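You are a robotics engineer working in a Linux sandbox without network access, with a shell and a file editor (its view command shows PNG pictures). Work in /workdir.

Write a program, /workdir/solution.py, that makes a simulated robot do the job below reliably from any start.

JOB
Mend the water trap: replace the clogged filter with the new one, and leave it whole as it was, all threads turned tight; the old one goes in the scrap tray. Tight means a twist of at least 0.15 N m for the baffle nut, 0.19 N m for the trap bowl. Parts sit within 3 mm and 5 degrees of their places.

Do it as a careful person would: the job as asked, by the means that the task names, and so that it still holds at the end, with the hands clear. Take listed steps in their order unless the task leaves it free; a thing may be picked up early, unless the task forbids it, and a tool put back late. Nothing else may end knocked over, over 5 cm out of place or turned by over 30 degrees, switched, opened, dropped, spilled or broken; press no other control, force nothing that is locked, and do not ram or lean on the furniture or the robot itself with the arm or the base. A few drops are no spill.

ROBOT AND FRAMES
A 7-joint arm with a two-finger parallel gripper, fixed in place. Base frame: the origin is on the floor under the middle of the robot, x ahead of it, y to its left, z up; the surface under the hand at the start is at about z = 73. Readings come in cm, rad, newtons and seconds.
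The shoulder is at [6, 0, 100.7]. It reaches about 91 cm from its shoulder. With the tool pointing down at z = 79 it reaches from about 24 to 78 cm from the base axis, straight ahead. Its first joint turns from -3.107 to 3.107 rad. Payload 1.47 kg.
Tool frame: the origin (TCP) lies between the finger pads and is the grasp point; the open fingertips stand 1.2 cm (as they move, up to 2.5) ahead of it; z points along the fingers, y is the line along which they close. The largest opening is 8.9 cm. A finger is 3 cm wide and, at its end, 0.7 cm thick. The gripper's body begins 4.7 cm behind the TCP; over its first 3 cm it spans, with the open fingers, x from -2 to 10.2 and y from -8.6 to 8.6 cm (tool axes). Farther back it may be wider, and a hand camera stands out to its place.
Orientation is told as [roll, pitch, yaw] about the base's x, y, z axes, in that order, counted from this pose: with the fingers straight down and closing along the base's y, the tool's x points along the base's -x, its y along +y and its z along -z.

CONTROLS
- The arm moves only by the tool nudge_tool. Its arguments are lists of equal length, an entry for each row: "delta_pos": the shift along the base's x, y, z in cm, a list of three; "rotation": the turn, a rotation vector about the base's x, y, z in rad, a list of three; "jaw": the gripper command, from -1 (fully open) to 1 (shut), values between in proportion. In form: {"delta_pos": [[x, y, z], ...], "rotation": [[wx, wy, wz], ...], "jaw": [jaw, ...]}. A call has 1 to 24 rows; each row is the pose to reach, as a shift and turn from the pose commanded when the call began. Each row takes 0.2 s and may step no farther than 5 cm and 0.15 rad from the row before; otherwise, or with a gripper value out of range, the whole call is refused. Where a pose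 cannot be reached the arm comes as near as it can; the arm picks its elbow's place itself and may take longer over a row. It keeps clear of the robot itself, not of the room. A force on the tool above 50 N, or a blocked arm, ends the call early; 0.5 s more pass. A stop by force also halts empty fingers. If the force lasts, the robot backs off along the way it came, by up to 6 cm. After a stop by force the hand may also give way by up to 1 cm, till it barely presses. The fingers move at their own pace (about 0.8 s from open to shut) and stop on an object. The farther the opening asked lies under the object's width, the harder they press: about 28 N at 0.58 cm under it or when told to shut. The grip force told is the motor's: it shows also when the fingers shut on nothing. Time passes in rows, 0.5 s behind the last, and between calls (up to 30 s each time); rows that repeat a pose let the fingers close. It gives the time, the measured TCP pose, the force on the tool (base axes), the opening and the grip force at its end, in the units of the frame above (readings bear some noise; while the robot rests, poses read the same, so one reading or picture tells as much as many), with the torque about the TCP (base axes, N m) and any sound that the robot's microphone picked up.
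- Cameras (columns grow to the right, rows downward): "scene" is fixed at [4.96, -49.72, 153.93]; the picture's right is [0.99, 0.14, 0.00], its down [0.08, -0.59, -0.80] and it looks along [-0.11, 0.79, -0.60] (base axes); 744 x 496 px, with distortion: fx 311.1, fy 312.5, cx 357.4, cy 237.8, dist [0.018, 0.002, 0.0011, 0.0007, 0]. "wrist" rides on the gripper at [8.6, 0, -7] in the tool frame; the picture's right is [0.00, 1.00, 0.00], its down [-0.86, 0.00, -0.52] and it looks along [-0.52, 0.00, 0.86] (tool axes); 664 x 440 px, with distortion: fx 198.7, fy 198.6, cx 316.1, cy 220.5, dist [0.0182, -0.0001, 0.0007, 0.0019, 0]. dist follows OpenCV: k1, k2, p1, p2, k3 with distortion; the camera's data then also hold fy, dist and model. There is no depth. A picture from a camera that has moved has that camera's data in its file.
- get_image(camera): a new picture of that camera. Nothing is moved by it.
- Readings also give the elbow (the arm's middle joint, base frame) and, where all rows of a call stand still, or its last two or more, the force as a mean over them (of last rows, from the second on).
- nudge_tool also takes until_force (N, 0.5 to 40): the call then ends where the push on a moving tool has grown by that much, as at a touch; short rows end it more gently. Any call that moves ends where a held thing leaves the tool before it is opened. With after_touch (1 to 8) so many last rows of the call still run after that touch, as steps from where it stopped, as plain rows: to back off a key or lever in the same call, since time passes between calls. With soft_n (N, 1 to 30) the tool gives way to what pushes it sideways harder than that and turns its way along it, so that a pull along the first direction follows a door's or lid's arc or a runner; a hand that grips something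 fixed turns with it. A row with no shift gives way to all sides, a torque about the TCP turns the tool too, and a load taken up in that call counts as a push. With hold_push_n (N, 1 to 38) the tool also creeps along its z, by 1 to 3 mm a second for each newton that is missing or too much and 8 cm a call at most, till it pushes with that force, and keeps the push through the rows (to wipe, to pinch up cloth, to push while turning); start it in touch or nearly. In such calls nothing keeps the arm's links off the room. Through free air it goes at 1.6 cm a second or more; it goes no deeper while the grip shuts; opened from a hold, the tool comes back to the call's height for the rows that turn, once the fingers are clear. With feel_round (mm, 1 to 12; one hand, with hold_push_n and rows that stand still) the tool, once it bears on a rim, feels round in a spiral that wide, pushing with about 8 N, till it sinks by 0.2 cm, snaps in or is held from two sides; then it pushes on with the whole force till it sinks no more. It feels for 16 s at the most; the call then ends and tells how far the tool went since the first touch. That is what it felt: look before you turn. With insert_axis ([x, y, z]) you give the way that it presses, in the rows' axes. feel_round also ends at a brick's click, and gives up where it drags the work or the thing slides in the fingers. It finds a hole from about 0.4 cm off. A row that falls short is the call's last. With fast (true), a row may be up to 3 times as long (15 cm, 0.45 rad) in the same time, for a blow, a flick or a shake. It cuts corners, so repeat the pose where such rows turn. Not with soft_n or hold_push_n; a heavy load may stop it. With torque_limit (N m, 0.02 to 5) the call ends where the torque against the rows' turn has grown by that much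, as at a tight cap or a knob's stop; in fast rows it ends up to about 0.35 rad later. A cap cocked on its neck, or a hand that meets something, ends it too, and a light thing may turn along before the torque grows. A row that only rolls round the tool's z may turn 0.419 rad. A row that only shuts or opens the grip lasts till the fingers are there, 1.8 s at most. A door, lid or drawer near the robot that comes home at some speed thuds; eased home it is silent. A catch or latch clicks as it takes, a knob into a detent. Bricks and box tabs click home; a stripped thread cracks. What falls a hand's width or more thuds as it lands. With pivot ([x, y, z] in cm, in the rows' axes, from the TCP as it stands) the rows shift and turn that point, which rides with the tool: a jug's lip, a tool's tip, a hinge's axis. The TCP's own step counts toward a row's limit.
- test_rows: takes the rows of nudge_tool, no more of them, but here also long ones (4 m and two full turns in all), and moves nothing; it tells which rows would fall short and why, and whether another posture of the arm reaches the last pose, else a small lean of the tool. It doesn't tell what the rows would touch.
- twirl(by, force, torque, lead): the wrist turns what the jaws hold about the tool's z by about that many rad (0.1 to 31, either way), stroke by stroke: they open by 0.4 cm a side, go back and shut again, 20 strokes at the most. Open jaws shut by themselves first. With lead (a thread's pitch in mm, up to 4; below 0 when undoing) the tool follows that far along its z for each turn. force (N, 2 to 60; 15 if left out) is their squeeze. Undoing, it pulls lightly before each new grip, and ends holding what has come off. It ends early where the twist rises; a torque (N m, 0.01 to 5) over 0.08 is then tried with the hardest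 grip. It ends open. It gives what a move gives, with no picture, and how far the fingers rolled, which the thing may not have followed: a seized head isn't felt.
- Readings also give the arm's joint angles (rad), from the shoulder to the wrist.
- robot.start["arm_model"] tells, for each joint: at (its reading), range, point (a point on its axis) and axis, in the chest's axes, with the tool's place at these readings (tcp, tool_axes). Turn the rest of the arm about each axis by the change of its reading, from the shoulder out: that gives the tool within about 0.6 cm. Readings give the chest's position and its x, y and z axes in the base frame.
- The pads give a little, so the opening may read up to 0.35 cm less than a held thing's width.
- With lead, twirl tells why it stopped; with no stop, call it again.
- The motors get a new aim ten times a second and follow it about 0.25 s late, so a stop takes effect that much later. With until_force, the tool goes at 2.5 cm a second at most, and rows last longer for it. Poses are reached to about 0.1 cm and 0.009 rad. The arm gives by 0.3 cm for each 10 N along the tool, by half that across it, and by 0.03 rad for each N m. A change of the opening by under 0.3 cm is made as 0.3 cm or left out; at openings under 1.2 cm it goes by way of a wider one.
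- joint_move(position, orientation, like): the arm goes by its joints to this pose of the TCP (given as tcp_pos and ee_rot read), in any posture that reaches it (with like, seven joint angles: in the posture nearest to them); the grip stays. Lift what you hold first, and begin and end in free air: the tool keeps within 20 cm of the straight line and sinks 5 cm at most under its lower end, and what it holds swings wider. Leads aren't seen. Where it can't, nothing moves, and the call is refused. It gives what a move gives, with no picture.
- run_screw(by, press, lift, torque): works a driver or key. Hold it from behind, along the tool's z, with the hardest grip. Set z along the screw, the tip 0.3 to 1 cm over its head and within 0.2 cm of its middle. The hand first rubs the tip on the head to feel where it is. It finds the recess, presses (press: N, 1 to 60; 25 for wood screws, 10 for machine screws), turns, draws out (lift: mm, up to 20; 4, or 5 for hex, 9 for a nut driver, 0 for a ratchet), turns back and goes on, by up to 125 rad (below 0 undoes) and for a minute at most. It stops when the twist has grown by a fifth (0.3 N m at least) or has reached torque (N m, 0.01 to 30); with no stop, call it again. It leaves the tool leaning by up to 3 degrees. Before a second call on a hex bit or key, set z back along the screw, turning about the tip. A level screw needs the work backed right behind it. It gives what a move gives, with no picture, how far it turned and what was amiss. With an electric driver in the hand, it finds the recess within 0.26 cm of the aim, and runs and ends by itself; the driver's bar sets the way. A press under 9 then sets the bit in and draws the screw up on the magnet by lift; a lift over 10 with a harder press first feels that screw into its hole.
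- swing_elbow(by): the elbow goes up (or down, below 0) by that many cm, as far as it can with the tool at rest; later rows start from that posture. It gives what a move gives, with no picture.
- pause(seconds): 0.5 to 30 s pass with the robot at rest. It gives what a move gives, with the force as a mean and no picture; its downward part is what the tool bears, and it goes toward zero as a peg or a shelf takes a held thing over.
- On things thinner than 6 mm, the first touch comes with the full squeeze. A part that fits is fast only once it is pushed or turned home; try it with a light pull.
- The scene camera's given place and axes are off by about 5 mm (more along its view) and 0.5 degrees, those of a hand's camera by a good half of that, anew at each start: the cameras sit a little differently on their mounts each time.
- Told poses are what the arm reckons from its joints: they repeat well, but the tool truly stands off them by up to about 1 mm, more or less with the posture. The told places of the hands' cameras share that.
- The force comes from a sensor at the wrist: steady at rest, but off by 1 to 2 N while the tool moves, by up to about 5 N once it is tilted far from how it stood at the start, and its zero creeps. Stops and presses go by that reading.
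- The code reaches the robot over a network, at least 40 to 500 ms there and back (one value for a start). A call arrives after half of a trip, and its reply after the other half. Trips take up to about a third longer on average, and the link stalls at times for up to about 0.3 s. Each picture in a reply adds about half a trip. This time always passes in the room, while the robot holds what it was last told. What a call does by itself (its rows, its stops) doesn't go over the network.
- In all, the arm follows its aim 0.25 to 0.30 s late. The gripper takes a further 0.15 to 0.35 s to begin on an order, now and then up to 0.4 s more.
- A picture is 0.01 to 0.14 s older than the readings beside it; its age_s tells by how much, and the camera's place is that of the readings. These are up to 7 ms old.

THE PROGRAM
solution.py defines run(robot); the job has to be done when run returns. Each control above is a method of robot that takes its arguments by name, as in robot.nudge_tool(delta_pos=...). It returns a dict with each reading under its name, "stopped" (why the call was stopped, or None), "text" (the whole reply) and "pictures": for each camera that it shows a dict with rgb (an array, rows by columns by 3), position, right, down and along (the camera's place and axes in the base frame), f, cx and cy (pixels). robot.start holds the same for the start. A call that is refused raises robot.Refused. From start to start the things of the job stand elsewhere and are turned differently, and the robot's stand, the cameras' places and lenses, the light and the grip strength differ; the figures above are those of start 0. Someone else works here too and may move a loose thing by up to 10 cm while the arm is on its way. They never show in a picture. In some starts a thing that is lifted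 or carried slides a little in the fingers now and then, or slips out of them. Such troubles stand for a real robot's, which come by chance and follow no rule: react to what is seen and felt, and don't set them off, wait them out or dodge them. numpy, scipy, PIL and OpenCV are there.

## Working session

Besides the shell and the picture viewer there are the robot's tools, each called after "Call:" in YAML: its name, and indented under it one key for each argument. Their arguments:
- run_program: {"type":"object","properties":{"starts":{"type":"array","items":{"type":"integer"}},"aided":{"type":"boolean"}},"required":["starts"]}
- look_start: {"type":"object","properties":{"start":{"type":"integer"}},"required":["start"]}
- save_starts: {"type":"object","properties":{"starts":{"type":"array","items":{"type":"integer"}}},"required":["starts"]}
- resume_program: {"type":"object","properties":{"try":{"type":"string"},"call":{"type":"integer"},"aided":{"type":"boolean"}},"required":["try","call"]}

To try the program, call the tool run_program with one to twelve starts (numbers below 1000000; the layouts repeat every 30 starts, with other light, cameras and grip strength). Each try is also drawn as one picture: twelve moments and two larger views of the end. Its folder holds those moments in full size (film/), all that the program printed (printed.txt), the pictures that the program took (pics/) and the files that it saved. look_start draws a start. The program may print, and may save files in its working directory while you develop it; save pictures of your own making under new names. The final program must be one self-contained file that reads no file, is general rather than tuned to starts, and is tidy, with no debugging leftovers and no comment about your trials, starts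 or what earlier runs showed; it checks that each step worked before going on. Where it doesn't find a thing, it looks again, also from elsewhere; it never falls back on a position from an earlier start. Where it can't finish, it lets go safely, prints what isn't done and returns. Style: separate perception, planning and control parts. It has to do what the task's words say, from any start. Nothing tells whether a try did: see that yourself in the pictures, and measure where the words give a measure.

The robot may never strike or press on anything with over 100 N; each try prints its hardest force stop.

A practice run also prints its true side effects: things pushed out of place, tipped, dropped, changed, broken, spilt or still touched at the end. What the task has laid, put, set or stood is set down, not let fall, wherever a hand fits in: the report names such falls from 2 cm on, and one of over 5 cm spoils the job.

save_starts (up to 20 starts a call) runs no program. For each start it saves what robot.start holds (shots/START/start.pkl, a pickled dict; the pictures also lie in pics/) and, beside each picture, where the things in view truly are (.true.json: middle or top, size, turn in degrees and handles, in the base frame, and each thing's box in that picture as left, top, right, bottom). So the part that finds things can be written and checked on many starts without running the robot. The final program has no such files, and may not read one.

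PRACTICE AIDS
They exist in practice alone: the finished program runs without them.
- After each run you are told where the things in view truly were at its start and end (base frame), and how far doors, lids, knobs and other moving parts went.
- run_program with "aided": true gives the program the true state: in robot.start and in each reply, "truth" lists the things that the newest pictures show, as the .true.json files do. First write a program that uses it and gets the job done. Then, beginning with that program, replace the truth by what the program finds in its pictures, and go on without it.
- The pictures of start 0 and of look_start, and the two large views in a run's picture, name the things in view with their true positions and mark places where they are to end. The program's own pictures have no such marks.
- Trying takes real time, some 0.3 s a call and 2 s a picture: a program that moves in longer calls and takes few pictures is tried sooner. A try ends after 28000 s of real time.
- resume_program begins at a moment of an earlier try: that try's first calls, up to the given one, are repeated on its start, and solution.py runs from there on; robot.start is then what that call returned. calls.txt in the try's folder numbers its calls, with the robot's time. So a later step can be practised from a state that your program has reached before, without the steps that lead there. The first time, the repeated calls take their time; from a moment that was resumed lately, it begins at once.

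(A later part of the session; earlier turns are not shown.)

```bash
        pose = refine(view, part, old, reach)
        if pose.score > self.SURE:
            self.bench.poses[part] = pose
        else:
            self.find(part, [view], fallen=True)
        return pose.score > self.SURE and np.linalg.norm(pose.centre - old.centre) < reach

    def level_on_trap(self, part):
        """Look from above how far the part sits over its seat; None if it is not on the trap."""
        self.travel(self.over_trap())
        seated = standing(part, self.bench.trap, TABLE + part.seat)
        pose = fit(self.arm.look(), part, seated, 0.8, UP[None])
        return pose.centre[2] - seated.centre[2] if pose.score > 0.3 else None

    def mark_fitted(self, part):
        self.bench.poses[part] = standing(part, self.bench.trap, TABLE + part.seat)
        self.bench.fitted.add(part)

    def recover(self, part):
        arm, bench = self.arm, self.bench
        if arm.hold:
            self.put_down(bench.free_spot())
            return
        near = arm.hand.xyz
        arm.jaws(open_for(part))
        arm.rest(2.0)
        self.rise()
        bench.poses.pop(part, None)
        bench.fitted.discard(part)
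        if self.level_on_trap(part) is not None:
            self.mark_fitted(part)
            return
        self.travel(self.lookout(near, TABLE + 22))
        self.find(part, [arm.look()], fallen=True)

    def rise(self):
        """Draw the empty hand straight up, clear of what it was round."""
        self.arm.move(self.arm.hand.at_height(max(self.arm.hand.xyz[2], TRAVEL - 2)))
        self.arm.move(self.arm.hand.at_height(max(self.arm.hand.xyz[2], TRAVEL)))

    # ---- taking and setting down ----

    def close_on(self, part):
        arm = self.arm
        arm.jaws(0.0)
        if abs(arm.opening - part.width) > 0.4:
            raise Trouble(f"the jaws did not close on the {part.name}")

    def get(self, part):
        """Have the part in the hand, wherever it is."""
        if part not in self.bench.fitted:
            return self.pick_up(part)
        level = self.level_on_trap(part)
        if level is None:
            raise Trouble(f"the {part.name} is not on the trap")
        self.levels.setdefault(part, level)
        arm = self.arm
        arm.jaws(open_for(part))
        hand = self.over_trap(0.6 + STROKE if part.pitch else np.pi / 2, TABLE + part.seat + part.grasp)
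        arm.settle(hand.at_height(TRAVEL - 1))
        self.descend(hand)
        self.close_on(part)
        if part.pitch:
            self.unscrew(part, hand)
        elif part is GUARD:
            self.unsnap()
        self.bench.fitted.discard(part)
        del self.bench.poses[part]
        arm.hold = upright_hold(part)
        self.lift_off(part)

    def descend(self, hand):
        """Bring the open fingers down round a part."""
        if self.arm.move(hand, step=0.5, touch=6):
            raise Trouble("the fingers met something on the way down")
        self.arm.settle(hand)

    def pick_up(self, part):
        arm, bench = self.arm, self.bench
        arm.jaws(open_for(part))
        for _ in range(self.TRIES + 2):
            if bench.poses[part].axis[2] < 0.5:
                raise Trouble(f"the {part.name} has fallen over")
            hand = bench.grasp(part, bench.bearing(bench.poses[part].centre) - np.pi / 2)
            near = hand.at_height(bench.poses[part].centre[2] + part.height / 2 + 3.8)
            self.travel(near.shifted(3 * UP))
            if not self.sight(part):
                continue
            hold = upright_hold(part, hand.tilt)
            hand = hold.hand_for(bench.poses[part].centre - part.height / 2 * UP, hand.yaw)
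            arm.move(hand.at_height(near.xyz[2]))
            if self.sight(part, 0.4):
                break
        else:
            raise Trouble(f"the {part.name} does not stay put")
        foot = bench.poses[part].centre - part.height / 2 * UP
        self.descend(hold.hand_for(foot, hand.yaw))
        self.close_on(part)
        arm.hold = Hold(part, arm.hand.local(foot) * [1, 0, 1], hand.tilt)
        del bench.poses[part]

    def put_down(self, foot):
        """Stand the held part at a place, lowering it until it bears, and see that it stands."""
        arm, bench = self.arm, self.bench
        part = arm.hold.part
        hand = bench.placing(arm.hold, foot, bench.bearing(foot) - np.pi / 2)
        self.travel(hand.shifted(2.5 * UP))
        touched = arm.move(hand.shifted(-0.6 * UP), step=0.3, touch=3)
        if not touched or arm.hand.xyz[2] > hand.xyz[2] + 1.8:
            raise Trouble(f"the {part.name} did not come to rest where it should")
        arm.jaws(open_for(part))
        bench.poses[part] = standing(part, foot, foot[2])
        arm.move(hand.at_height(foot[2] + part.height + 6.5))
        self.sight(part)

    def park(self, part):
        self.get(part)
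        self.put_down(self.bench.free_spot())

    def scrap(self, part):
        arm, bench = self.arm, self.bench
        if part in bench.fitted or not self.scrapped(part):
            self.get(part)
            for _ in range(self.TRIES):
                was = bench.tray.xy
                above = self.lookout(was, TABLE + 15)
                self.travel(above.shifted(4 * heading(above.yaw)))
                self.find_tray([arm.look()])
                if np.linalg.norm(bench.tray.xy - was) < 2:
                    break
            self.put_down(np.array([*bench.tray.xy, TABLE + TRAY_FLOOR]))
            if not self.scrapped(part):
                raise Trouble("the clogged filter is not in the tray")

    def scrapped(self, part):
        """Look whether the part is in the tray."""
        self.travel(self.lookout(self.bench.poses[part].centre, TABLE + 17))
        self.find_tray([self.arm.look()])
        self.sight(part)
        return self.bench.in_tray(self.bench.poses[part].centre, 0.8)

    # ---- work on the trap ----

    def bear(self, rise, zero):
        """Load a fixed part a little more, up or down, while giving way to the force across."""
        across = np.clip(0.015 * (self.arm.force - zero) * [1, 1, 0], -0.15, 0.15)
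        self.arm.nudge(across + rise * UP)
        return self.arm.force[2] - zero[2]

    def unsnap(self):
        """Pull the gripped guard, harder by steps, until it lets go."""
        arm = self.arm
        zero, z = arm.force, arm.hand.xyz[2]
        arm.heard = ""
        for _ in range(14):
            pull = -self.bear(0.25, zero)
            if "pop" in arm.heard or (arm.hand.xyz[2] > z + 0.5 and pull < 2):
                return
            if pull > 38 or arm.hand.xyz[2] > z + 1.5:
                break
        raise Trouble("the guard does not come off")

    def top_of_trap(self):
        return TABLE + max([TRAP_BODY[-1][1]] + [part.seat + part.height for part in self.bench.fitted])

    def above_trap(self, hold, yaw):
        """The poses with the held part's foot just clear over the trap, and as near below as is in reach."""
        high = hold.hand_for(np.array([*self.bench.trap, self.top_of_trap() + 1.8]), yaw)
        aside = high
        while not self.bench.reachable(aside):
            aside = aside.shifted(-0.1 * heading(self.bench.bearing(self.bench.trap)))
        return aside, high.shifted(-3.4 * UP if aside is not high else 0 * UP)

    def lift_off(self, part):
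        arm = self.arm
        high, low = self.above_trap(arm.hold, arm.hand.yaw)
        arm.move(replace(low, xyz=np.append(self.bench.trap, arm.hand.xyz[2] + 0.4)))
        arm.move(low, step=1.5)
        if high.xyz[2] > low.xyz[2]:
            arm.move(high, step=1.5)

    def regrip(self, part, hand):
        """Let go of a part on its thread, turn the hand back, and take hold again."""
        arm = self.arm
        arm.jaws(open_for(part))
        arm.roll(hand.yaw - arm.hand.yaw, 0.0, 0.4)
        arm.move(hand)
        self.close_on(part)

    def held_by_thread(self, zero):
        """After a slight pull: if it met no force, pull a little farther to be sure. Then ease off."""
        for pulled in (0.35, 0.8):
            if self.arm.force[2] - zero[2] < -2.5:
                self.arm.nudge(-pulled * UP)
                return True
            if pulled < 0.8:
                self.arm.nudge(0.45 * UP)
        return False

    def unscrew(self, part, hand):
        arm = self.arm
        lead = STROKE * part.pitch / (2 * np.pi)
        for stroke in range(int((part.turns + 3) * 2 * np.pi / STROKE)):
            if stroke:
                self.regrip(part, hand.shifted(min(stroke * lead, part.turns * part.pitch) * UP))
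            zero = arm.force
            arm.roll(STROKE, lead, 0.3, then=0.35)
            if not self.held_by_thread(zero):
                return
        raise Trouble(f"the {part.name} does not come off its thread")

    def refit(self, part):
        if part not in self.bench.fitted:
            self.pick_up(part)
            self.lower_onto_trap(part)
            if part.pitch:
                self.start_thread(part)
            self.arm.hold = None
            self.mark_fitted(part)
        if part.pitch:
            self.screw_tight(part)
        self.arm.jaws(open_for(part))
        self.rise()
        if part is GUARD:
            self.snap_home()
        level = self.level_on_trap(part)
        was = self.levels.get(part, 0.0)
        if level is None or abs(level - was) > 0.45:
            raise Trouble(f"the {part.name} does not sit as it should")

    def lower_onto_trap(self, part):
        arm, bench = self.arm, self.bench
        hold = arm.hold
        rests = bench.seat(part) + part.turns * part.pitch * UP
        yaw = self.over_trap(0.6 if part.pitch else np.pi / 2).yaw
        hand = hold.hand_for(rests, yaw)
        if not bench.reachable(hand.shifted(6 * UP)):
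            hand = hold.hand_for(rests, arm.hand.yaw)
        high, low = self.above_trap(hold, hand.yaw)
        self.travel(high)
        if high.xyz[2] > low.xyz[2]:
            arm.move(low, step=0.5, touch=5)
        arm.settle(low)
        arm.move(hand.shifted(-0.8 * UP), step=0.3, touch=4)
        if arm.hand.xyz[2] > hand.xyz[2] + 1.4:
            arm.send([((0, 0, 0), (0, 0, 0))] * 4, hold_push_n=8, feel_round=4, insert_axis=[0, 0, -1])
            arm.move(arm.hand.at_height(hand.xyz[2] - 0.8), step=0.3, touch=4)
        if arm.hand.xyz[2] > hand.xyz[2] + 1.4:
            arm.move(arm.hand.at_height(low.xyz[2]))
            raise Trouble(f"the {part.name} does not go onto the trap")

    def start_thread(self, part):
        """Press the part lightly onto its thread, turn it one stroke, and try it with a pull."""
        arm = self.arm
        start = arm.hand
        for _ in range(3):
            zero = arm.force
            arm.nudge(-0.2 * UP)
            arm.roll(-STROKE, 0.2 - STROKE * part.pitch / (2 * np.pi), 0.13, then=0.35, torque_limit=0.16)
            if self.held_by_thread(zero):
                return
            arm.settle(start.shifted(0.5 * UP))
            arm.move(start.shifted(-0.8 * UP), step=0.15, touch=3)
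        raise Trouble(f"the {part.name} does not take its thread")

    def screw_tight(self, part):
        arm = self.arm
        hand = self.over_trap(0.6, TABLE + part.seat + part.grasp)
        lead = STROKE * part.pitch / (2 * np.pi)
        for stroke in range(1, int((part.turns + 3) * 2 * np.pi / STROKE)):
            self.regrip(part, hand.shifted(max(part.turns * part.pitch - stroke * lead, 0) * UP))
            zero = arm.twist
            if arm.roll(-STROKE, -lead, 0.13, torque_limit=0.16) and self.tighten(part, zero):
                return
        raise Trouble(f"the {part.name} does not get tight")

    def tighten(self, part, zero):
        """Turn on by small steps, reading the twist at rest. True once it is enough."""
        arm = self.arm
        for step in range(14):
            arm.roll(-0.04, 0.0, 0.1, then=0.0)
            twists = []
            for _ in range(3):
                arm.rest()
                twists.append(arm.twist - zero)
            if np.median(twists) > part.twist:
                return True
            if step > 3 and max(twists) < 0.08:
                break
        return False

    def snap_home(self):
        """Press the guard's rim down with the fingertips until it snaps in."""
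        arm = self.arm
        arm.jaws(GUARD.width - 0.5)
        for turn in (np.pi / 2, 0.4, 2.8):
            rim = self.over_trap(turn, TABLE + GUARD.seat + GUARD.height + fingertip(arm.opening))
            arm.settle(rim.shifted(1.5 * UP))
            zero = arm.force
            arm.heard = ""
            arm.move(rim.shifted(-0.6 * UP), step=0.15, touch=2)
            for _ in range(16):
                if "snap" in arm.heard or self.bear(-0.3, zero) > 38:
                    break
            arm.move(arm.hand.shifted(2.5 * UP))
            arm.settle(rim.shifted(1.5 * UP))
            if "snap" in arm.heard:
                return
        raise Trouble("the guard does not snap in")

    def stand_clear(self):
        """Set down what is still held, and take the open hand away from the things."""
        arm = self.arm
        if arm.hold:
            self.put_down(self.bench.free_spot())
        arm.jaws(max(arm.opening, 7.0))
        self.rise()
        arm.move(arm.hand.shifted(5 * UP - 10 * heading(self.bench.bearing(arm.hand.xyz))))


def run(robot):
    repair = Repair(robot)
    steps = list(repair.steps())
    try:
        while steps:
            steps[0][1]()
            print("done:", steps.pop(0)[0])
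    except (Trouble, robot.Refused) as trouble:
        print(f"stopped: {trouble}. Not done: " + "; ".join(name for name, _ in steps))
    try:
        repair.stand_clear()
    except (Trouble, robot.Refused) as trouble:
        print(f"could not stand clear: {trouble}")
E
cat > dev/spy.py <<'E'


# ---------------- dev harness ----------------
import pickle, builtins, time, functools, traceback
_LOG=open('log.txt','w'); _pr=builtins.print; _S=dict(clock=0,T={},off=None,n=0,tag=[],notes=[])
def log(*a): _pr(f"{_S['clock']:6.1f}",*a,file=_LOG,flush=True)
def alert(*a): log('##',*a); _S['notes'].append(f"{_S['clock']:.0f} "+' '.join(map(str,a)))
def print(*a):
    (log if str(a[0]).startswith('done') else alert)(*a); _S['lastprint']=' '.join(map(str,a))
np.set_printoptions(precision=2,suppress=True,linewidth=200)
class Spy:
    def __init__(s,r): s.r=r; s.start=r.start; s.Refused=r.Refused; s.last=r.start; s.watch(r.start)
    def watch(s,l):
        rep=_S.get('rep'); held=rep and rep.arm.hold and rep.arm.hold.part.name
        for t in l.get('truth') or []:
            if 'centre' not in t: continue
            n=t['name']; c=np.array(t['centre']); o=_S['T'].get(n); _S['T'][n]=t
            if n==held and 'tcp_pos' in s.last:
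                off=Rotation.from_euler('xyz',s.last['ee_rot']).inv().apply(c-s.last['tcp_pos'])
                if _S['off'] is None: log('  in hand',n,off,t['tilt']); _S['off']=off
                elif np.linalg.norm(off-_S['off'])>0.22: alert('slide',n,off-_S['off'],'tilt',t['tilt'],'tcp',s.last['tcp_pos']); _S['off']=off
            elif o is not None and (np.linalg.norm((c-o['centre'])[:2])>0.35 or abs(t['tilt']-o['tilt'])>5): alert('MOVED',n,o['centre'],'->',t['centre'],'tilt',t['tilt'],'tcp',s.last['tcp_pos'],_S['tag'][-1:])
        if not held: _S['off']=None
    def __getattr__(s,name):
        f=getattr(s.r,name)
        def call(**kw):
            l=f(**kw); _S['calls']=_S.get('calls',0)+1
            if 'tcp_pos' in l:
                s.last=l; _S['clock']=l['clock']
                ex=[x for x in l['text'].split('\n') if not x.startswith(('clock','tcp','ee_','ft_','moment','opening','gripper_','elbow','chest','joint','mean f','stopped in','stops so'))]
                k={a:b for a,b in kw.items() if a not in('delta_pos','rotation','jaw')}
                log('    ',_S['calls'],name[:5],len(kw.get('jaw',[])),k or '',l['tcp_pos'],l['ee_rot'][1:],'F',l.get('mean force',l['ft_force']),'M',l['moment'][2],'o',l['opening'],'q7',l['joint angles'][6],(l['stopped'] or '')[8:60],ex or '')
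                if 'passed its' in (l['stopped'] or '') or any('reach' in x for x in ex) or 'feel_round' in kw: alert(_S['tag'][-1:],l['stopped'],ex)
            s.watch(l)
            if name=='get_image':
                _S['n']+=1; rep=_S['rep']
                pickle.dump(dict(pic=l['pictures'][kw['camera']],truth=l.get('truth'),mount=rep.arm.mount.copy(),last={k:v for k,v in s.last.items() if k not in('pictures','truth','arm_model')}),open(f"{_S['n']:03d}_{'-'.join(_S['tag'][-2:])}.pkl",'wb'))
            return l
        return call
def _trace(cls,name):
    f=getattr(cls,name)
    @functools.wraps(f)
    def g(self,*a,**k):
        part=a[0] if a and isinstance(a[0],Part) else None
        _S['tag'].append(name+('.'+part.name.replace(' ','') if part else '')); log('>'*len(_S['tag']),_S['tag'][-1],'call',_S.get('calls',0))
        try: r=f(self,*a,**k)
        finally: _S['tag'].pop()
        if name in('sight','find') and part in self.bench.poses:
            p=self.bench.poses[part]; t=_S['T'].get(part.name); log('   =',name,r,p.centre,p.axis,round(p.score,2),'err',t and p.centre-t['centre'])
        elif name=='survey':
            b=self.bench; t=_S['T']; log('   = trap',b.trap,'mount',self.arm.mount,b.tray,b.leaflet,{n:(v['centre'],v['yaw']) for n,v in t.items()})
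        elif name=='find_tray': log('   =',self.bench.tray,_S['T'].get('scrap tray'))
        elif r is not None: log('   =',name,r)
        return r
    setattr(cls,name,g)
for _n in [n for n,f in vars(Repair).items() if callable(f) and n not in('__init__','steps','persist','over_trap','travel','lookout','lookouts','mark_fitted','bear','top_of_trap','above_trap','close_on','regrip','rise','descend')]: _trace(Repair,_n)
_init=Repair.__init__
def _i(self,robot): _init(self,robot); _S['rep']=self
Repair.__init__=_i
_run=run
def run(robot):
    t=time.process_time()
    try: _run(Spy(robot))
    except Exception: alert(traceback.format_exc()[-700:])
    for n in _S['notes'][:9]: _pr(n[:260])
    _pr('END',_S.get('lastprint','')[:40],_S['clock'],'calls',_S.get('calls'),'cpu',round(time.process_time()-t))
E
python3 dev/build.py dev/spy.py; python3 -c "import ast;ast.parse(open('/workdir/solution.py').read())"; grep -E "tight|stop " runs/013_start0/printed.txt | head -3 | cut -c1-120
```

```text
stop 31.31 of 32.99 425.8 [69.0, 24.98, 85.48] -1.07 F [-0.7 -0.2  1.3] M -0.2 2.4 27.6 stopped in row 8: the torque gre
tight 31.505999999999993 {'name': 'baffle nut', 'centre': [69.0, 25.0, 83.3], 'size': [3.2, 3.2, 1.5], 'yaw': -3.0, 'til
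stop 18.53 of 18.85 526.5 [69.0, 24.94, 83.68] -2.23 F [ 0.  -0.4  0.1] M -0.2 4.8 27.4 stopped in row 19: the torque gr
```

Call:
run_program:
  starts: [30,37,36,55,42,49]
  aided: true

```text
start 30: the program ran to its end; ended at 201 s after 108 calls; force stops 0; side effects: none; picture: runs/014_start30/film.png
truly, at the start (base frame, cm): new filter middle [59.4, 29.6, 74.7], turned 138.0 degrees; baffle nut middle [69.0, 25.0, 83.3], turned -90.0 degrees; trap bowl middle [69.0, 25.0, 82.8], turned -90.0 degrees; bowl guard middle [69.0, 25.0, 81.0], turned -90.0 degrees; clogged filter middle [69.0, 25.0, 80.9], turned -90.0 degrees; scrap tray top [55.9, 20.7, 73.4], turned 99.0 degrees; scrap tray middle [55.9, 20.7, 74.1], turned 99.0 degrees
truly, at the end (base frame, cm): 
56 slide bowl guard [-4.88 10.83 -8.04] tilt 180 tcp [67.0, 10.0, 87.27]
56 trying again: the bowl guard slipped out of the fingers
76 ['pick_up.bowlguard'] None ['out of reach, approached as far as the arm can: row 5 (row 5: the arm is stretched; short by 0.6 cm and 0.0 rad)']
104 trying again: the trap bowl is not on the trap
122 ['find.trapbowl'] None ['out of reach, approached as far as the arm can: row 4 (row 4: the arm is stretched; short by 0.8 cm and 0.0 rad)']
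155 trying again: the trap bowl has fallen over
164 ['level_on_trap.trapbowl'] None ['out of reach, approached as far as the arm can: row 5 (row 5: the arm is stretched; short by 1.2 cm and 0.017 rad)']
174 trying again: the trap bowl has fallen over
195 stopped: the trap bowl has fallen over. Not done: take off the trap bowl; take off the baffle nut; put the clogged filter in the scrap tray; fit the new filter; fit the baffle nut; fit the trap bowl; fit the bowl guard; check the scrap tray
END stopped: the trap bowl has fallen over.  201.0 calls 108 cpu 12

start 37: the program ran to its end; ended at 473 s after 282 calls; force stops 0; side effects: none; picture: runs/014_start37/film.png
truly, at the start (base frame, cm): new filter middle [82.2, 17.1, 74.7], turned -49.0 degrees; baffle nut middle [69.0, 20.0, 83.3], turned -90.0 degrees; trap bowl middle [69.0, 20.0, 82.8], turned -90.0 degrees; bowl guard middle [69.0, 20.0, 81.0], turned -90.0 degrees; clogged filter middle [69.0, 20.0, 80.9], turned -90.0 degrees; scrap tray top [52.7, 23.1, 73.4], turned -43.0 degrees
truly, at the end (base frame, cm): new filter middle [82.2, 17.1, 74.7], turned -49.0 degrees; baffle nut middle [54.5, 38.1, 73.7], turned -29.0 degrees; trap bowl middle [45.0, 10.5, 77.8], turned -148.0 degrees; bowl guard middle [59.6, 8.5, 76.6], turned -98.0 degrees; clogged filter middle [52.5, 23.0, 75.1], turned -130.0 degrees; scrap tray top [52.7, 23.1, 73.4], turned -43.0 degrees; scrap tray middle [52.7, 23.1, 74.1], turned -43.0 degrees; water trap leaflet middle [80.6, -11.2, 86.3], turned -83.0 degrees
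388 ['find.newfilter'] None ['out of reach, approached as far as the arm can: row 10 (row 10: the arm is stretched; short by 1.5 cm and 0.0 rad)']
404 ['pick_up.newfilter'] None ['out of reach, approached as far as the arm can: row 7 (row 7: the arm is stretched; short by 0.6 cm and 0.052 rad)']
410 ['find.newfilter'] None ['out of reach, approached as far as the arm can: row 7 (row 7: the arm is stretched; short by 2.0 cm and 0.0 rad)']
427 ['pick_up.newfilter'] None ['out of reach, approached as far as the arm can: row 7 (row 7: the arm is stretched; short by 0.7 cm and 0.07 rad)']
429 trying again: the new filter has fallen over
445 trying again: the new filter does not sit as it should
456 trying again: the new filter does not sit as it should
467 stopped: the new filter does not sit as it should. Not done: fit the new filter; fit the baffle nut; fit the trap bowl; fit the bowl guard; check the scrap tray
END stopped: the new filter does not sit as  472.7 calls 282 cpu 10

start 36: the program ran to its end; ended at 47 s after 30 calls; force stops 3, the hardest at 75 N; side effects: trap guard is still touched; picture: runs/014_start36/film.png
truly, at the start (base frame, cm): new filter middle [77.9, 9.5, 74.7], turned -60.0 degrees; baffle nut middle [69.0, 5.0, 83.3], turned -90.0 degrees; trap bowl middle [69.0, 5.0, 82.8], turned -90.0 degrees; bowl guard middle [69.0, 5.0, 81.0], turned -90.0 degrees; scrap tray top [58.2, 6.9, 73.4], turned 95.0 degrees; scrap tray middle [58.2, 6.9, 74.1], turned 95.0 degrees
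truly, at the end (base frame, cm): new filter middle [77.9, 9.5, 74.7], turned -60.0 degrees; baffle nut middle [69.0, 5.0, 83.3], turned -90.0 degrees; trap bowl middle [69.0, 5.0, 82.8], turned -90.0 degrees; bowl guard middle [68.8, 5.0, 82.3], turned -90.0 degrees; clogged filter middle [69.0, 5.0, 80.9], turned -90.0 degrees; scrap tray top [58.2, 6.9, 73.4], turned 95.0 degrees; scrap tray middle [58.2, 6.9, 74.1], turned 95.0 degrees; water trap leaflet middle [87.1, -21.3, 86.3], turned -97.0 degrees
44 ['lift_off.bowlguard'] stopped in row 4: the force on the tool passed its limit at 55 N (the readings are from after the stop); the commanded pose is now the measured one []
44 slide bowl guard [ 0.04  0.09 -0.57] tilt 0 tcp [68.78, 5.15, 85.18]
44 trying again: the hand met something
45 ['put_down'] stopped in row 4: the force on the tool passed its limit at 75 N (the readings are from after the stop); the commanded pose is now the measured one []
45 slide bowl guard [ 0.03  0.01 -1.3 ] tilt 0 tcp [68.8, 5.18, 86.58]
45 stopped: the hand met something. Not done: take off the bowl guard; take off the trap bowl; take off the baffle nut; put the clogged filter in the scrap tray; fit the new filter; fit the baffle nut; fit the trap bowl; fit the bowl guard; check the scrap tra
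47 ['put_down'] stopped in row 4: the force on the tool passed its limit at 57 N (the readings are from after the stop); the commanded pose is now the measured one []
47 slide bowl guard [ 0.03  0.02 -0.75] tilt 0 tcp [68.8, 5.2, 87.33]
47 could not stand clear: the hand met something
END could not stand clear: the hand met some 46.6 calls 30 cpu 2

start 55: the program ran to its end; ended at 818 s after 493 calls; force stops 0; side effects: none; picture: runs/014_start55/film.png
truly, at the start (base frame, cm): new filter middle [71.6, 15.5, 74.7], turned 60.0 degrees; baffle nut middle [64.0, 20.0, 83.3], turned -90.0 degrees; trap bowl middle [64.0, 20.0, 82.8], turned -90.0 degrees; bowl guard middle [64.0, 20.0, 81.0], turned -90.0 degrees; scrap tray top [47.1, 22.0, 73.4], turned -73.0 degrees; scrap tray middle [47.1, 22.0, 74.1], turned -73.0 degrees
truly, at the end (base frame, cm): baffle nut middle [64.0, 20.0, 83.3], turned 0.0 degrees; trap bowl middle [64.0, 20.0, 82.8], turned -83.0 degrees; bowl guard middle [64.0, 20.0, 81.0], turned -88.0 degrees; clogged filter middle [47.1, 22.0, 75.1], turned -30.0 degrees; scrap tray top [47.1, 22.0, 73.4], turned -73.0 degrees; scrap tray middle [47.1, 22.0, 74.1], turned -73.0 degrees
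777 ['lower_onto_trap.bowlguard'] None []
END done: check the scrap tray 817.8 calls 493 cpu 7

start 42: the program ran to its end; ended at 400 s after 257 calls; force stops 0; side effects: none; picture: runs/014_start42/film.png
truly, at the start (base frame, cm): new filter middle [76.5, 23.5, 74.7], turned 177.0 degrees; baffle nut middle [69.0, 20.0, 83.3], turned -90.0 degrees; trap bowl middle [69.0, 20.0, 82.8], turned -90.0 degrees; bowl guard middle [69.0, 20.0, 81.0], turned -90.0 degrees; clogged filter middle [69.0, 20.0, 80.9], turned -90.0 degrees; scrap tray top [51.2, 20.0, 73.4], turned -90.0 degrees; scrap tray middle [51.2, 20.0, 74.1], turned -90.0 degrees
truly, at the end (base frame, cm): new filter middle [76.5, 23.5, 74.7], turned 177.0 degrees; baffle nut middle [47.0, 5.0, 73.7], turned -61.0 degrees; trap bowl middle [57.5, 34.0, 77.8], turned -129.0 degrees; bowl guard middle [61.5, 7.5, 76.6], turned -99.0 degrees; clogged filter middle [50.8, 20.0, 75.1], turned -43.0 degrees; scrap tray top [51.2, 20.0, 73.4], turned -90.0 degrees; scrap tray middle [51.2, 20.0, 74.1], turned -90.0 degrees; water trap leaflet middle [90.6, 5.7, 86.3], turned -93.0 degrees
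360 trying again: there is no room for the hand
372 trying again: the new filter does not sit as it should
384 trying again: the new filter does not sit as it should
395 stopped: the new filter does not sit as it should. Not done: fit the new filter; fit the baffle nut; fit the trap bowl; fit the bowl guard; check the scrap tray
END stopped: the new filter does not sit as  400.0 calls 257 cpu 5

start 49: the program ran to its end; ended at 407 s after 264 calls; force stops 0; side effects: none; picture: runs/014_start49/film.png
truly, at the start (base frame, cm): new filter middle [80.8, 7.0, 74.7], turned 96.0 degrees; baffle nut middle [69.0, 5.0, 83.3], turned -90.0 degrees; trap bowl middle [69.0, 5.0, 82.8], turned -90.0 degrees; bowl guard middle [69.0, 5.0, 81.0], turned -90.0 degrees; scrap tray top [54.8, 8.6, 73.4], turned 35.0 degrees
truly, at the end (base frame, cm): new filter middle [80.8, 7.0, 74.7], turned 96.0 degrees; baffle nut middle [44.4, -1.9, 73.7], turned -70.0 degrees; trap bowl middle [65.0, 19.1, 77.8], turned -130.0 degrees; bowl guard middle [59.0, -5.4, 76.6], turned -101.0 degrees; clogged filter middle [54.5, 8.5, 75.1], turned -84.0 degrees; scrap tray top [54.8, 8.6, 73.4], turned 35.0 degrees; scrap tray middle [54.8, 8.6, 74.1], turned 35.0 degrees; water trap leaflet middle [89.7, -19.7, 86.3], turned -93.0 degrees
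367 trying again: the new filter has fallen over
380 trying again: the new filter does not sit as it should
391 trying again: the new filter does not sit as it should
402 stopped: the new filter does not sit as it should. Not done: fit the new filter; fit the baffle nut; fit the trap bowl; fit the bowl guard; check the scrap tray
END stopped: the new filter does not sit as  407.3 calls 264 cpu 5
```

```bash
cd /workdir; ls runs/014_start30 | head -40 | tr '\n' ' '; sed -n '/get.bowlguard/,/trap bowl is not/p' runs/014_start30/log.txt | cut -c1-175 | head -90
```

```text
001_survey.pkl 002_survey.pkl 003_survey-measure_trap.pkl 004_survey-measure_trap.pkl 005_survey-measure_trap.pkl 006_get.bowlguard-level_on_trap.bowlguard.pkl 007_recover.bowlguard-level_on_trap.bowlguard.pkl 008_recover.bowlguard.pkl 009_pick_up.bowlguard-sight.bowlguard.pkl 010_pick_up.bowlguard-sight.bowlguard.pkl 011_put_down-sight.bowlguard.pkl 012_get.trapbowl-level_on_trap.trapbowl.pkl 013_recover.trapbowl-level_on_trap.trapbowl.pkl 014_recover.trapbowl.pkl 015_recover.trapbowl-find.trapbowl.pkl 016_recover.trapbowl-find.trapbowl.pkl 017_recover.trapbowl-find.trapbowl.pkl 018_recover.trapbowl-find.trapbowl.pkl 019_recover.trapbowl-find.trapbowl.pkl 020_recover.trapbowl-level_on_trap.trapbowl.pkl 021_recover.trapbowl.pkl 022_recover.trapbowl-level_on_trap.trapbowl.pkl 023_recover.trapbowl.pkl calls.txt film film.png log.txt pics printed.txt solution.py   17.7 >> get.bowlguard call 11
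  17.7 >>> level_on_trap.bowlguard call 11
  22.5      12 nudge 13  [68.86, 24.98, 91.35] [-0.002, -1.196] F [0.1, 0.3, 0.3] M 0.01 o 8.88 q7 -1.642  
  22.5    = level_on_trap -0.14814814814815236
  25.1      14 nudge 2  [68.85, 25.02, 91.34] [0.0, -1.194] F [0.09, 0.38, 0.23] M 0.01 o 7.2 q7 -1.642  
  26.4      15 nudge 2  [68.86, 25.04, 90.5] [0.0, -1.194] F [0.1, 0.3, 0.6] M 0.01 o 7.2 q7 -1.644  
  27.7      16 nudge 2  [68.86, 25.03, 90.37] [-0.004, -1.185] F [0.1, 0.3, 0.1] M 0.01 o 7.2 q7 -1.651  
  31.4      17 nudge 14 {'until_force': 6} [68.84, 25.09, 83.34] [0.0, -1.194] F [0.3, 0.2, 0.4] M 0.01 o 7.2 q7 -1.663  
  32.6      18 nudge 2  [68.85, 25.1, 83.39] [0.0, -1.194] F [0.1, 0.2, 0.5] M 0.01 o 7.2 q7 -1.663  
  34.1      19 nudge 2  [68.93, 25.04, 83.45] [0.004, -1.194] F [0.1, 0.0, 0.1] M 0.02 o 7.2 q7 -1.669  
  35.4      20 nudge 2  [68.82, 25.01, 83.44] [0.004, -1.194] F [0.2, 0.2, 0.3] M 0.01 o 7.2 q7 -1.669  
  37.3      21 nudge 2  [68.89, 25.03, 83.42] [0.0, -1.188] F [2.26, 0.91, 0.26] M 0.0 o 5.52 q7 -1.669  
  37.3 >>> unsnap call 21
  38.9      22 nudge 3  [68.89, 25.03, 83.42] [0.0, -1.188] F [5.53, 2.11, -2.35] M 0.0 o 5.52 q7 -1.669  
  40.3      23 nudge 3  [68.9, 25.03, 83.42] [0.0, -1.188] F [4.35, 1.84, -5.18] M -0.01 o 5.52 q7 -1.669  
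  41.9      24 nudge 3  [68.89, 25.03, 83.42] [0.0, -1.188] F [5.86, 2.39, -8.04] M -0.02 o 5.52 q7 -1.669  
  43.3      25 nudge 3  [68.9, 25.04, 83.43] [0.0, -1.19] F [6.04, 2.61, -11.21] M -0.07 o 5.52 q7 -1.667  
  44.9      26 nudge 3  [68.9, 25.04, 83.43] [0.0, -1.19] F [7.23, 3.05, -13.96] M -0.07 o 5.52 q7 -1.665  
  46.4      27 nudge 3  [68.91, 25.05, 83.44] [0.0, -1.19] F [5.46, 1.65, -15.38] M -0.06 o 5.52 q7 -1.663  
  47.9      28 nudge 3  [69.1, 25.16, 85.15] [0.0, -1.189] F [-1.09, -0.5, -1.17] M 0.01 o 5.52 q7 -1.663  ['heard: pop']
  47.9 >>> lift_off.bowlguard call 28
  49.2      29 nudge 2  [68.91, 25.03, 85.54] [0.0, -1.187] F [0.2, 0.1, -0.4] M 0.0 o 5.52 q7 -1.665  
  49.2   in hand bowl guard [ 0.06  0.07 -2.44] 0
  51.8      30 nudge 8  [68.86, 25.06, 95.41] [0.0, -1.188] F [-0.2, -0.1, -0.7] M 0.01 o 5.52 q7 -1.639  
  51.8 >> put_down call 30
  54.3      31 nudge 7  [66.97, 9.98, 95.4] [0.002, -1.407] F [0.0, 0.2, -0.3] M 0.01 o 5.52 q7 -1.677  
  55.9      32 nudge 6  [67.0, 10.0, 87.27] [0.002, -1.412] F [0.2, 0.2, -0.1] M 0.01 o 0.07 q7 -1.688 in row 3: the held thing left the tool; the commande ['heard: thud']
  55.9 ## slide bowl guard [-4.88 10.83 -8.04] tilt 180 tcp [67.0, 10.0, 87.27]
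  55.9 ## trying again: the bowl guard slipped out of the fingers
  55.9 > recover.bowlguard call 32
  58.2      33 nudge 2  [67.0, 10.0, 87.26] [0.002, -1.412] F [-0.06, 0.06, 0.24] M 0.02 o 7.15 q7 -1.688  
  61.0      34 pause 0 {'seconds': 2.0} [67.0, 10.0, 87.26] [0.002, -1.412] F [-0.04, 0.08, 0.23] M 0.02 o 7.15 q7 -1.688  
  62.3      35 nudge 2  [66.98, 9.99, 89.41] [0.002, -1.41] F [-0.2, 0.3, 0.2] M 0.0 o 7.15 q7 -1.681  
  63.7      36 nudge 2  [66.97, 10.0, 91.39] [0.002, -1.41] F [0.3, 0.0, 0.3] M 0.0 o 7.15 q7 -1.676  
  63.7 >> level_on_trap.bowlguard call 36
  66.0      37 nudge 7  [68.88, 25.1, 91.34] [0.0, -1.195] F [0.2, 0.2, 0.0] M 0.0 o 7.15 q7 -1.628  
  68.2      39 nudge 3  [68.9, 25.07, 95.07] [0.002, -1.197] F [0.1, 0.4, 0.2] M 0.01 o 7.15 q7 -1.62  
  70.9      40 nudge 9  [66.95, 9.97, 94.9] [0.005, -0.234] F [0.2, 0.1, 0.0] M 0.01 o 7.15 q7 -2.777  
  70.9 >> find.bowlguard call 41
  70.9    = find None [76.78 16.54 76.6 ] [0. 0. 1.] 0.99 err [-0.22  0.04 -0.2 ]
  70.9 > park.bowlguard call 41
  70.9 >> get.bowlguard call 41
  70.9 >>> pick_up.bowlguard call 41
  73.6      42 nudge 2  [66.96, 9.96, 94.96] [0.003, -0.236] F [0.0, 0.26, 0.15] M 0.01 o 7.15 q7 -2.775  
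  75.8      43 nudge 5  [76.21, 16.31, 94.91] [-0.101, -0.227] F [0.3, 0.2, 0.6] M 0.01 o 7.15 q7 -2.684  ['out of reach, approached as far as the arm can: row 5 (row 5: the a
  75.8 ## ['pick_up.bowlguard'] None ['out of reach, approached as far as the arm can: row 5 (row 5: the arm is stretched; short by 0.6 cm and 0.0 rad)']
  77.5      44 nudge 4  [76.61, 16.6, 87.01] [-0.098, -0.227] F [0.3, 0.1, 0.5] M 0.0 o 7.15 q7 -2.683  
  77.5 >>>> sight.bowlguard call 44
  77.5    = sight True [76.89 16.75 76.6 ] [0. 0. 1.] 0.87 err [-0.11  0.25 -0.2 ]
  79.7      46 nudge 3  [76.77, 16.79, 84.08] [-0.103, -0.229] F [0.0, 0.4, 0.8] M -0.01 o 7.15 q7 -2.676  
  79.7 >>>> sight.bowlguard call 46
  79.7    = sight True [76.81 16.64 76.6 ] [0. 0. 1.] 0.8 err [-0.19  0.14 -0.2 ]
  83.2      48 nudge 10 {'until_force': 6} [76.65, 16.7, 79.03] [-0.101, -0.229] F [0.4, 0.4, 0.2] M 0.0 o 7.15 q7 -2.672  
  84.5      49 nudge 2  [76.7, 16.58, 79.09] [-0.103, -0.228] F [0.5, 0.2, 0.5] M 0.01 o 7.15 q7 -2.674  
  85.8      50 nudge 2  [76.69, 16.69, 79.08] [-0.094, -0.218] F [0.3, 0.3, 0.3] M 0.01 o 7.15 q7 -2.681  
  88.3      51 nudge 2  [76.7, 16.69, 79.11] [-0.094, -0.218] F [0.13, 0.23, 0.41] M 0.01 o 5.47 q7 -2.681  
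  88.3 >> put_down call 51
  89.9      52 nudge 3  [76.68, 16.67, 81.59] [-0.096, -0.22] F [0.0, 0.2, -0.7] M 0.0 o 5.47 q7 -2.684  
  89.9   in hand bowl guard [-0.03  0.06 -2.5 ] 179
  93.0      53 nudge 11  [66.98, 10.17, 81.59] [-0.096, -1.405] F [0.4, 0.1, -0.1] M -0.01 o 5.47 q7 -1.63  
  96.1      54 nudge 11 {'until_force': 3} [67.02, 10.18, 79.16] [-0.105, -1.414] F [0.1, 0.4, 0.4] M 0.0 o 5.47 q7 -1.614 in row 11: the force on the tool changed by as much 
  98.0      55 nudge 2  [67.02, 10.17, 79.16] [-0.105, -1.414] F [0.07, 0.4, 0.26] M 0.01 o 7.2 q7 -1.614  
  99.6      56 nudge 4  [66.94, 10.19, 86.71] [-0.096, -1.405] F [0.1, 0.0, 0.4] M 0.0 o 7.2 q7 -1.616  
  99.6 >>> sight.bowlguard call 56
  99.6    = sight True [67.28 10.06 76.6 ] [0. 0. 1.] 0.79 err [0.18 0.06 0.  ]
  99.6 done: take off the bowl guard
  99.6 > park.trapbowl call 57
  99.6 >> get.trapbowl call 57
  99.6 >>> level_on_trap.trapbowl call 57
 102.2      58 nudge 4  [66.96, 10.17, 91.4] [-0.096, -1.405] F [0.3, 0.6, 0.3] M 0.0 o 7.2 q7 -1.611  
 104.5      59 nudge 7  [68.84, 25.11, 91.35] [-0.002, -1.192] F [0.2, 0.1, 0.3] M 0.01 o 7.2 q7 -1.642  
 104.5 ## trying again: the trap bowl is not on the trap
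```

```bash
cd /workdir; sed -n '/unsnap/,$p' runs/014_start36/log.txt | cut -c1-175 | head -24; sed -n '/lower_onto_trap.bowlguard/,/done: fit/p' runs/014_start55/log.txt | cut -c1-200 | head -40
```

```text
  36.0 >>> unsnap call 22
  37.2      23 nudge 3  [68.98, 5.15, 83.45] [-0.004, -1.491] F [1.7, -0.03, -3.79] M 0.0 o 5.57 q7 -1.681  
  38.4      24 nudge 3  [68.98, 5.15, 83.45] [-0.004, -1.491] F [3.41, 0.03, -9.37] M 0.01 o 5.57 q7 -1.681  
  39.6      25 nudge 3  [68.98, 5.14, 83.45] [-0.002, -1.491] F [3.08, 0.6, -11.95] M 0.0 o 5.57 q7 -1.681  
  41.6      26 nudge 3  [69.13, 5.14, 84.5] [-0.001, -1.49] F [0.62, 0.23, -0.14] M -0.01 o 5.57 q7 -1.679  ['heard: pop']
  41.6 >>> lift_off.bowlguard call 26
  42.6      27 nudge 2  [69.11, 5.12, 84.51] [0.0, -1.491] F [7.7, 0.0, -4.9] M 0.0 o 5.57 q7 -1.679  
  42.6   in hand bowl guard [ 0.12 -0.05 -2.41] 1
  43.9      28 nudge 9  [68.78, 5.15, 85.18] [0.002, -1.485] F [5.5, 0.7, -1.4] M 0.03 o 5.57 q7 -1.679 in row 4: the force on the tool passed its limit at  
  43.9 ## ['lift_off.bowlguard'] stopped in row 4: the force on the tool passed its limit at 55 N (the readings are from after the stop); the commanded pose is now the measure
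  43.9 ## slide bowl guard [ 0.04  0.09 -0.57] tilt 0 tcp [68.78, 5.15, 85.18]
  43.9 ## trying again: the hand met something
  43.9 > recover.bowlguard call 28
  43.9 >> put_down call 28
  45.2      29 nudge 7  [68.8, 5.18, 86.58] [0.003, -1.48] F [6.1, 0.5, -3.1] M 0.01 o 5.57 q7 -1.679 in row 4: the force on the tool passed its limit at  
  45.2 ## ['put_down'] stopped in row 4: the force on the tool passed its limit at 75 N (the readings are from after the stop); the commanded pose is now the measured one []
  45.2 ## slide bowl guard [ 0.03  0.01 -1.3 ] tilt 0 tcp [68.8, 5.18, 86.58]
  45.2 ## stopped: the hand met something. Not done: take off the bowl guard; take off the trap bowl; take off the baffle nut; put the clogged filter in the scrap tray; fit th
  45.2 > stand_clear call 29
  45.2 >> put_down call 29
  46.6      30 nudge 6  [68.8, 5.2, 87.33] [0.005, -1.475] F [5.0, 0.5, -1.5] M -0.01 o 5.57 q7 -1.679 in row 4: the force on the tool passed its limit at  
  46.6 ## ['put_down'] stopped in row 4: the force on the tool passed its limit at 57 N (the readings are from after the stop); the commanded pose is now the measured one []
  46.6 ## slide bowl guard [ 0.03  0.02 -0.75] tilt 0 tcp [68.8, 5.2, 87.33]
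  46.6 ## could not stand clear: the hand met something
 753.6 >> lower_onto_trap.bowlguard call 454
 756.2      455 nudge 10  [55.0, 8.42, 95.41] [0.0, -1.393] F [-0.3, -0.3, -0.9] M 0.0 o 5.49 q7 -1.597  
 756.2   in hand bowl guard [-0.08  0.01 -2.41] 0
 758.0      456 nudge 6  [63.88, 20.09, 95.36] [0.0, -1.238] F [-0.2, -0.4, -0.8] M -0.01 o 5.49 q7 -1.602  
 759.0      457 nudge 2  [63.99, 20.04, 95.45] [0.0, -1.237] F [-0.2, -0.5, -0.8] M 0.0 o 5.49 q7 -1.602  
 760.0      458 nudge 2  [63.94, 20.2, 95.39] [0.0, -1.237] F [0.0, -0.5, -0.8] M 0.01 o 5.49 q7 -1.6  
 761.0      459 nudge 2  [63.88, 20.01, 95.37] [0.0, -1.238] F [-0.2, -0.3, -0.6] M 0.0 o 5.49 q7 -1.602  
 764.6      460 nudge 24 {'until_force': 4} [63.89, 20.1, 91.42] [0.0, -1.238] F [-0.2, -0.2, 0.2] M 0.0 o 5.49 q7 -1.616 in row 15: the force on the tool changed by as much  
 777.2      461 nudge 4 {'hold_push_n': 8, 'feel_round': 4, 'insert_axis': [0, 0, -1]} [63.94, 20.04, 83.57] [0.0, -1.237] F [0.69, -1.6, 0.51] M 0.01 o 5.49 q7 -1.621  
 777.2 ## ['lower_onto_trap.bowlguard'] None []
 778.3      462 nudge 4 {'until_force': 4} [63.95, 20.04, 83.57] [0.0, -1.237] F [0.6, -1.3, 0.6] M 0.01 o 5.49 q7 -1.621 in row 3: the force on the tool changed by as much a 
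 779.9      463 nudge 2  [63.93, 20.06, 83.56] [0.0, -1.237] F [-0.05, -0.49, 0.09] M 0.0 o 7.23 q7 -1.621  
 781.1      464 nudge 3  [63.93, 20.08, 89.41] [-0.002, -1.236] F [-0.3, 0.0, -0.2] M 0.0 o 7.23 q7 -1.609  
 782.1      465 nudge 2  [63.83, 20.07, 91.41] [-0.002, -1.237] F [-0.2, -0.1, -0.3] M 0.0 o 7.23 q7 -1.607  
 782.1 >> snap_home call 465
 783.7      466 nudge 2  [63.92, 20.07, 91.39] [-0.002, -1.237] F [-0.26, -0.22, -0.28] M 0.0 o 5.13 q7 -1.607  
 784.9      467 nudge 3  [63.9, 20.09, 88.33] [-0.002, -1.236] F [-0.5, -0.1, -0.2] M 0.0 o 5.13 q7 -1.607  
 785.9      468 nudge 2  [63.94, 19.99, 88.33] [-0.002, -1.238] F [-0.4, -0.2, -0.2] M 0.0 o 5.13 q7 -1.609  
 786.9      469 nudge 2  [63.94, 20.04, 88.31] [0.009, -1.236] F [-0.3, -0.2, -0.2] M -0.01 o 5.13 q7 -1.616  
 789.6      470 nudge 14 {'until_force': 2} [63.94, 20.07, 87.04] [-0.002, -1.238] F [0.0, -0.2, 0.4] M 0.0 o 5.13 q7 -1.609 in row 11: the force on the tool changed by as much  
 790.8      471 nudge 3  [63.99, 20.08, 87.01] [-0.002, -1.236] F [-1.11, -0.52, 3.7] M 0.01 o 5.13 q7 -1.609  
 792.0      472 nudge 3  [64.0, 20.07, 87.0] [-0.002, -1.237] F [-1.93, -0.74, 7.55] M 0.01 o 5.19 q7 -1.607  
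 793.8      473 nudge 3  [63.99, 20.06, 86.98] [-0.004, -1.237] F [-3.82, -1.36, 11.84] M 0.0 o 5.19 q7 -1.607  
 794.8      474 nudge 3  [64.05, 20.06, 86.95] [-0.002, -1.238] F [-0.5, -0.1, 4.8] M 0.0 o 5.16 q7 -1.606 in row 1: the held thing left the tool; the commande 
 796.0      475 nudge 3  [64.15, 20.1, 86.94] [-0.002, -1.238] F [-1.9, -0.72, 8.04] M 0.0 o 5.19 q7 -1.607  
 798.0      476 nudge 3  [64.06, 20.07, 86.85] [0.0, -1.236] F [-3.91, -1.29, 12.2] M 0.01 o 5.31 q7 -1.609  
 799.2      477 nudge 3  [64.05, 20.07, 86.8] [0.0, -1.236] F [-5.1, -1.76, 14.94] M 0.01 o 5.37 q7 -1.609  
 801.1      478 nudge 3  [63.82, 19.97, 86.19] [0.002, -1.237] F [-5.42, -1.74, 16.99] M 0.0 o 6.33 q7 -1.609  ['heard: snap']
 802.7      479 nudge 2  [63.9, 20.01, 87.87] [-0.003, -1.238] F [-0.1, -0.3, -0.2] M 0.0 o 5.07 q7 -1.602  
 803.7      480 nudge 2  [63.85, 20.01, 88.36] [0.003, -1.237] F [-0.1, -0.3, -0.4] M 0.0 o 5.07 q7 -1.607  
 804.7      481 nudge 2  [63.99, 20.09, 88.35] [-0.005, -1.237] F [-0.2, -0.5, -0.2] M 0.0 o 5.07 q7 -1.6  
 805.7      482 nudge 2  [64.0, 20.01, 88.28] [0.004, -1.237] F [-0.1, -0.3, 0.0] M 0.01 o 5.07 q7 -1.607  
 805.7 >> level_on_trap.bowlguard call 482
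 806.9      483 nudge 3  [63.96, 20.01, 91.43] [0.004, -1.237] F [-0.3, -0.2, -0.2] M 0.0 o 5.07 q7 -1.604  
 807.9      484 nudge 2  [63.97, 20.02, 91.46] [0.004, -1.237] F [-0.2, -0.2, -0.1] M 0.0 o 5.07 q7 -1.604  
 807.9    = level_on_trap 0.17037037037036384
 807.9 done: fit the bowl guard
```

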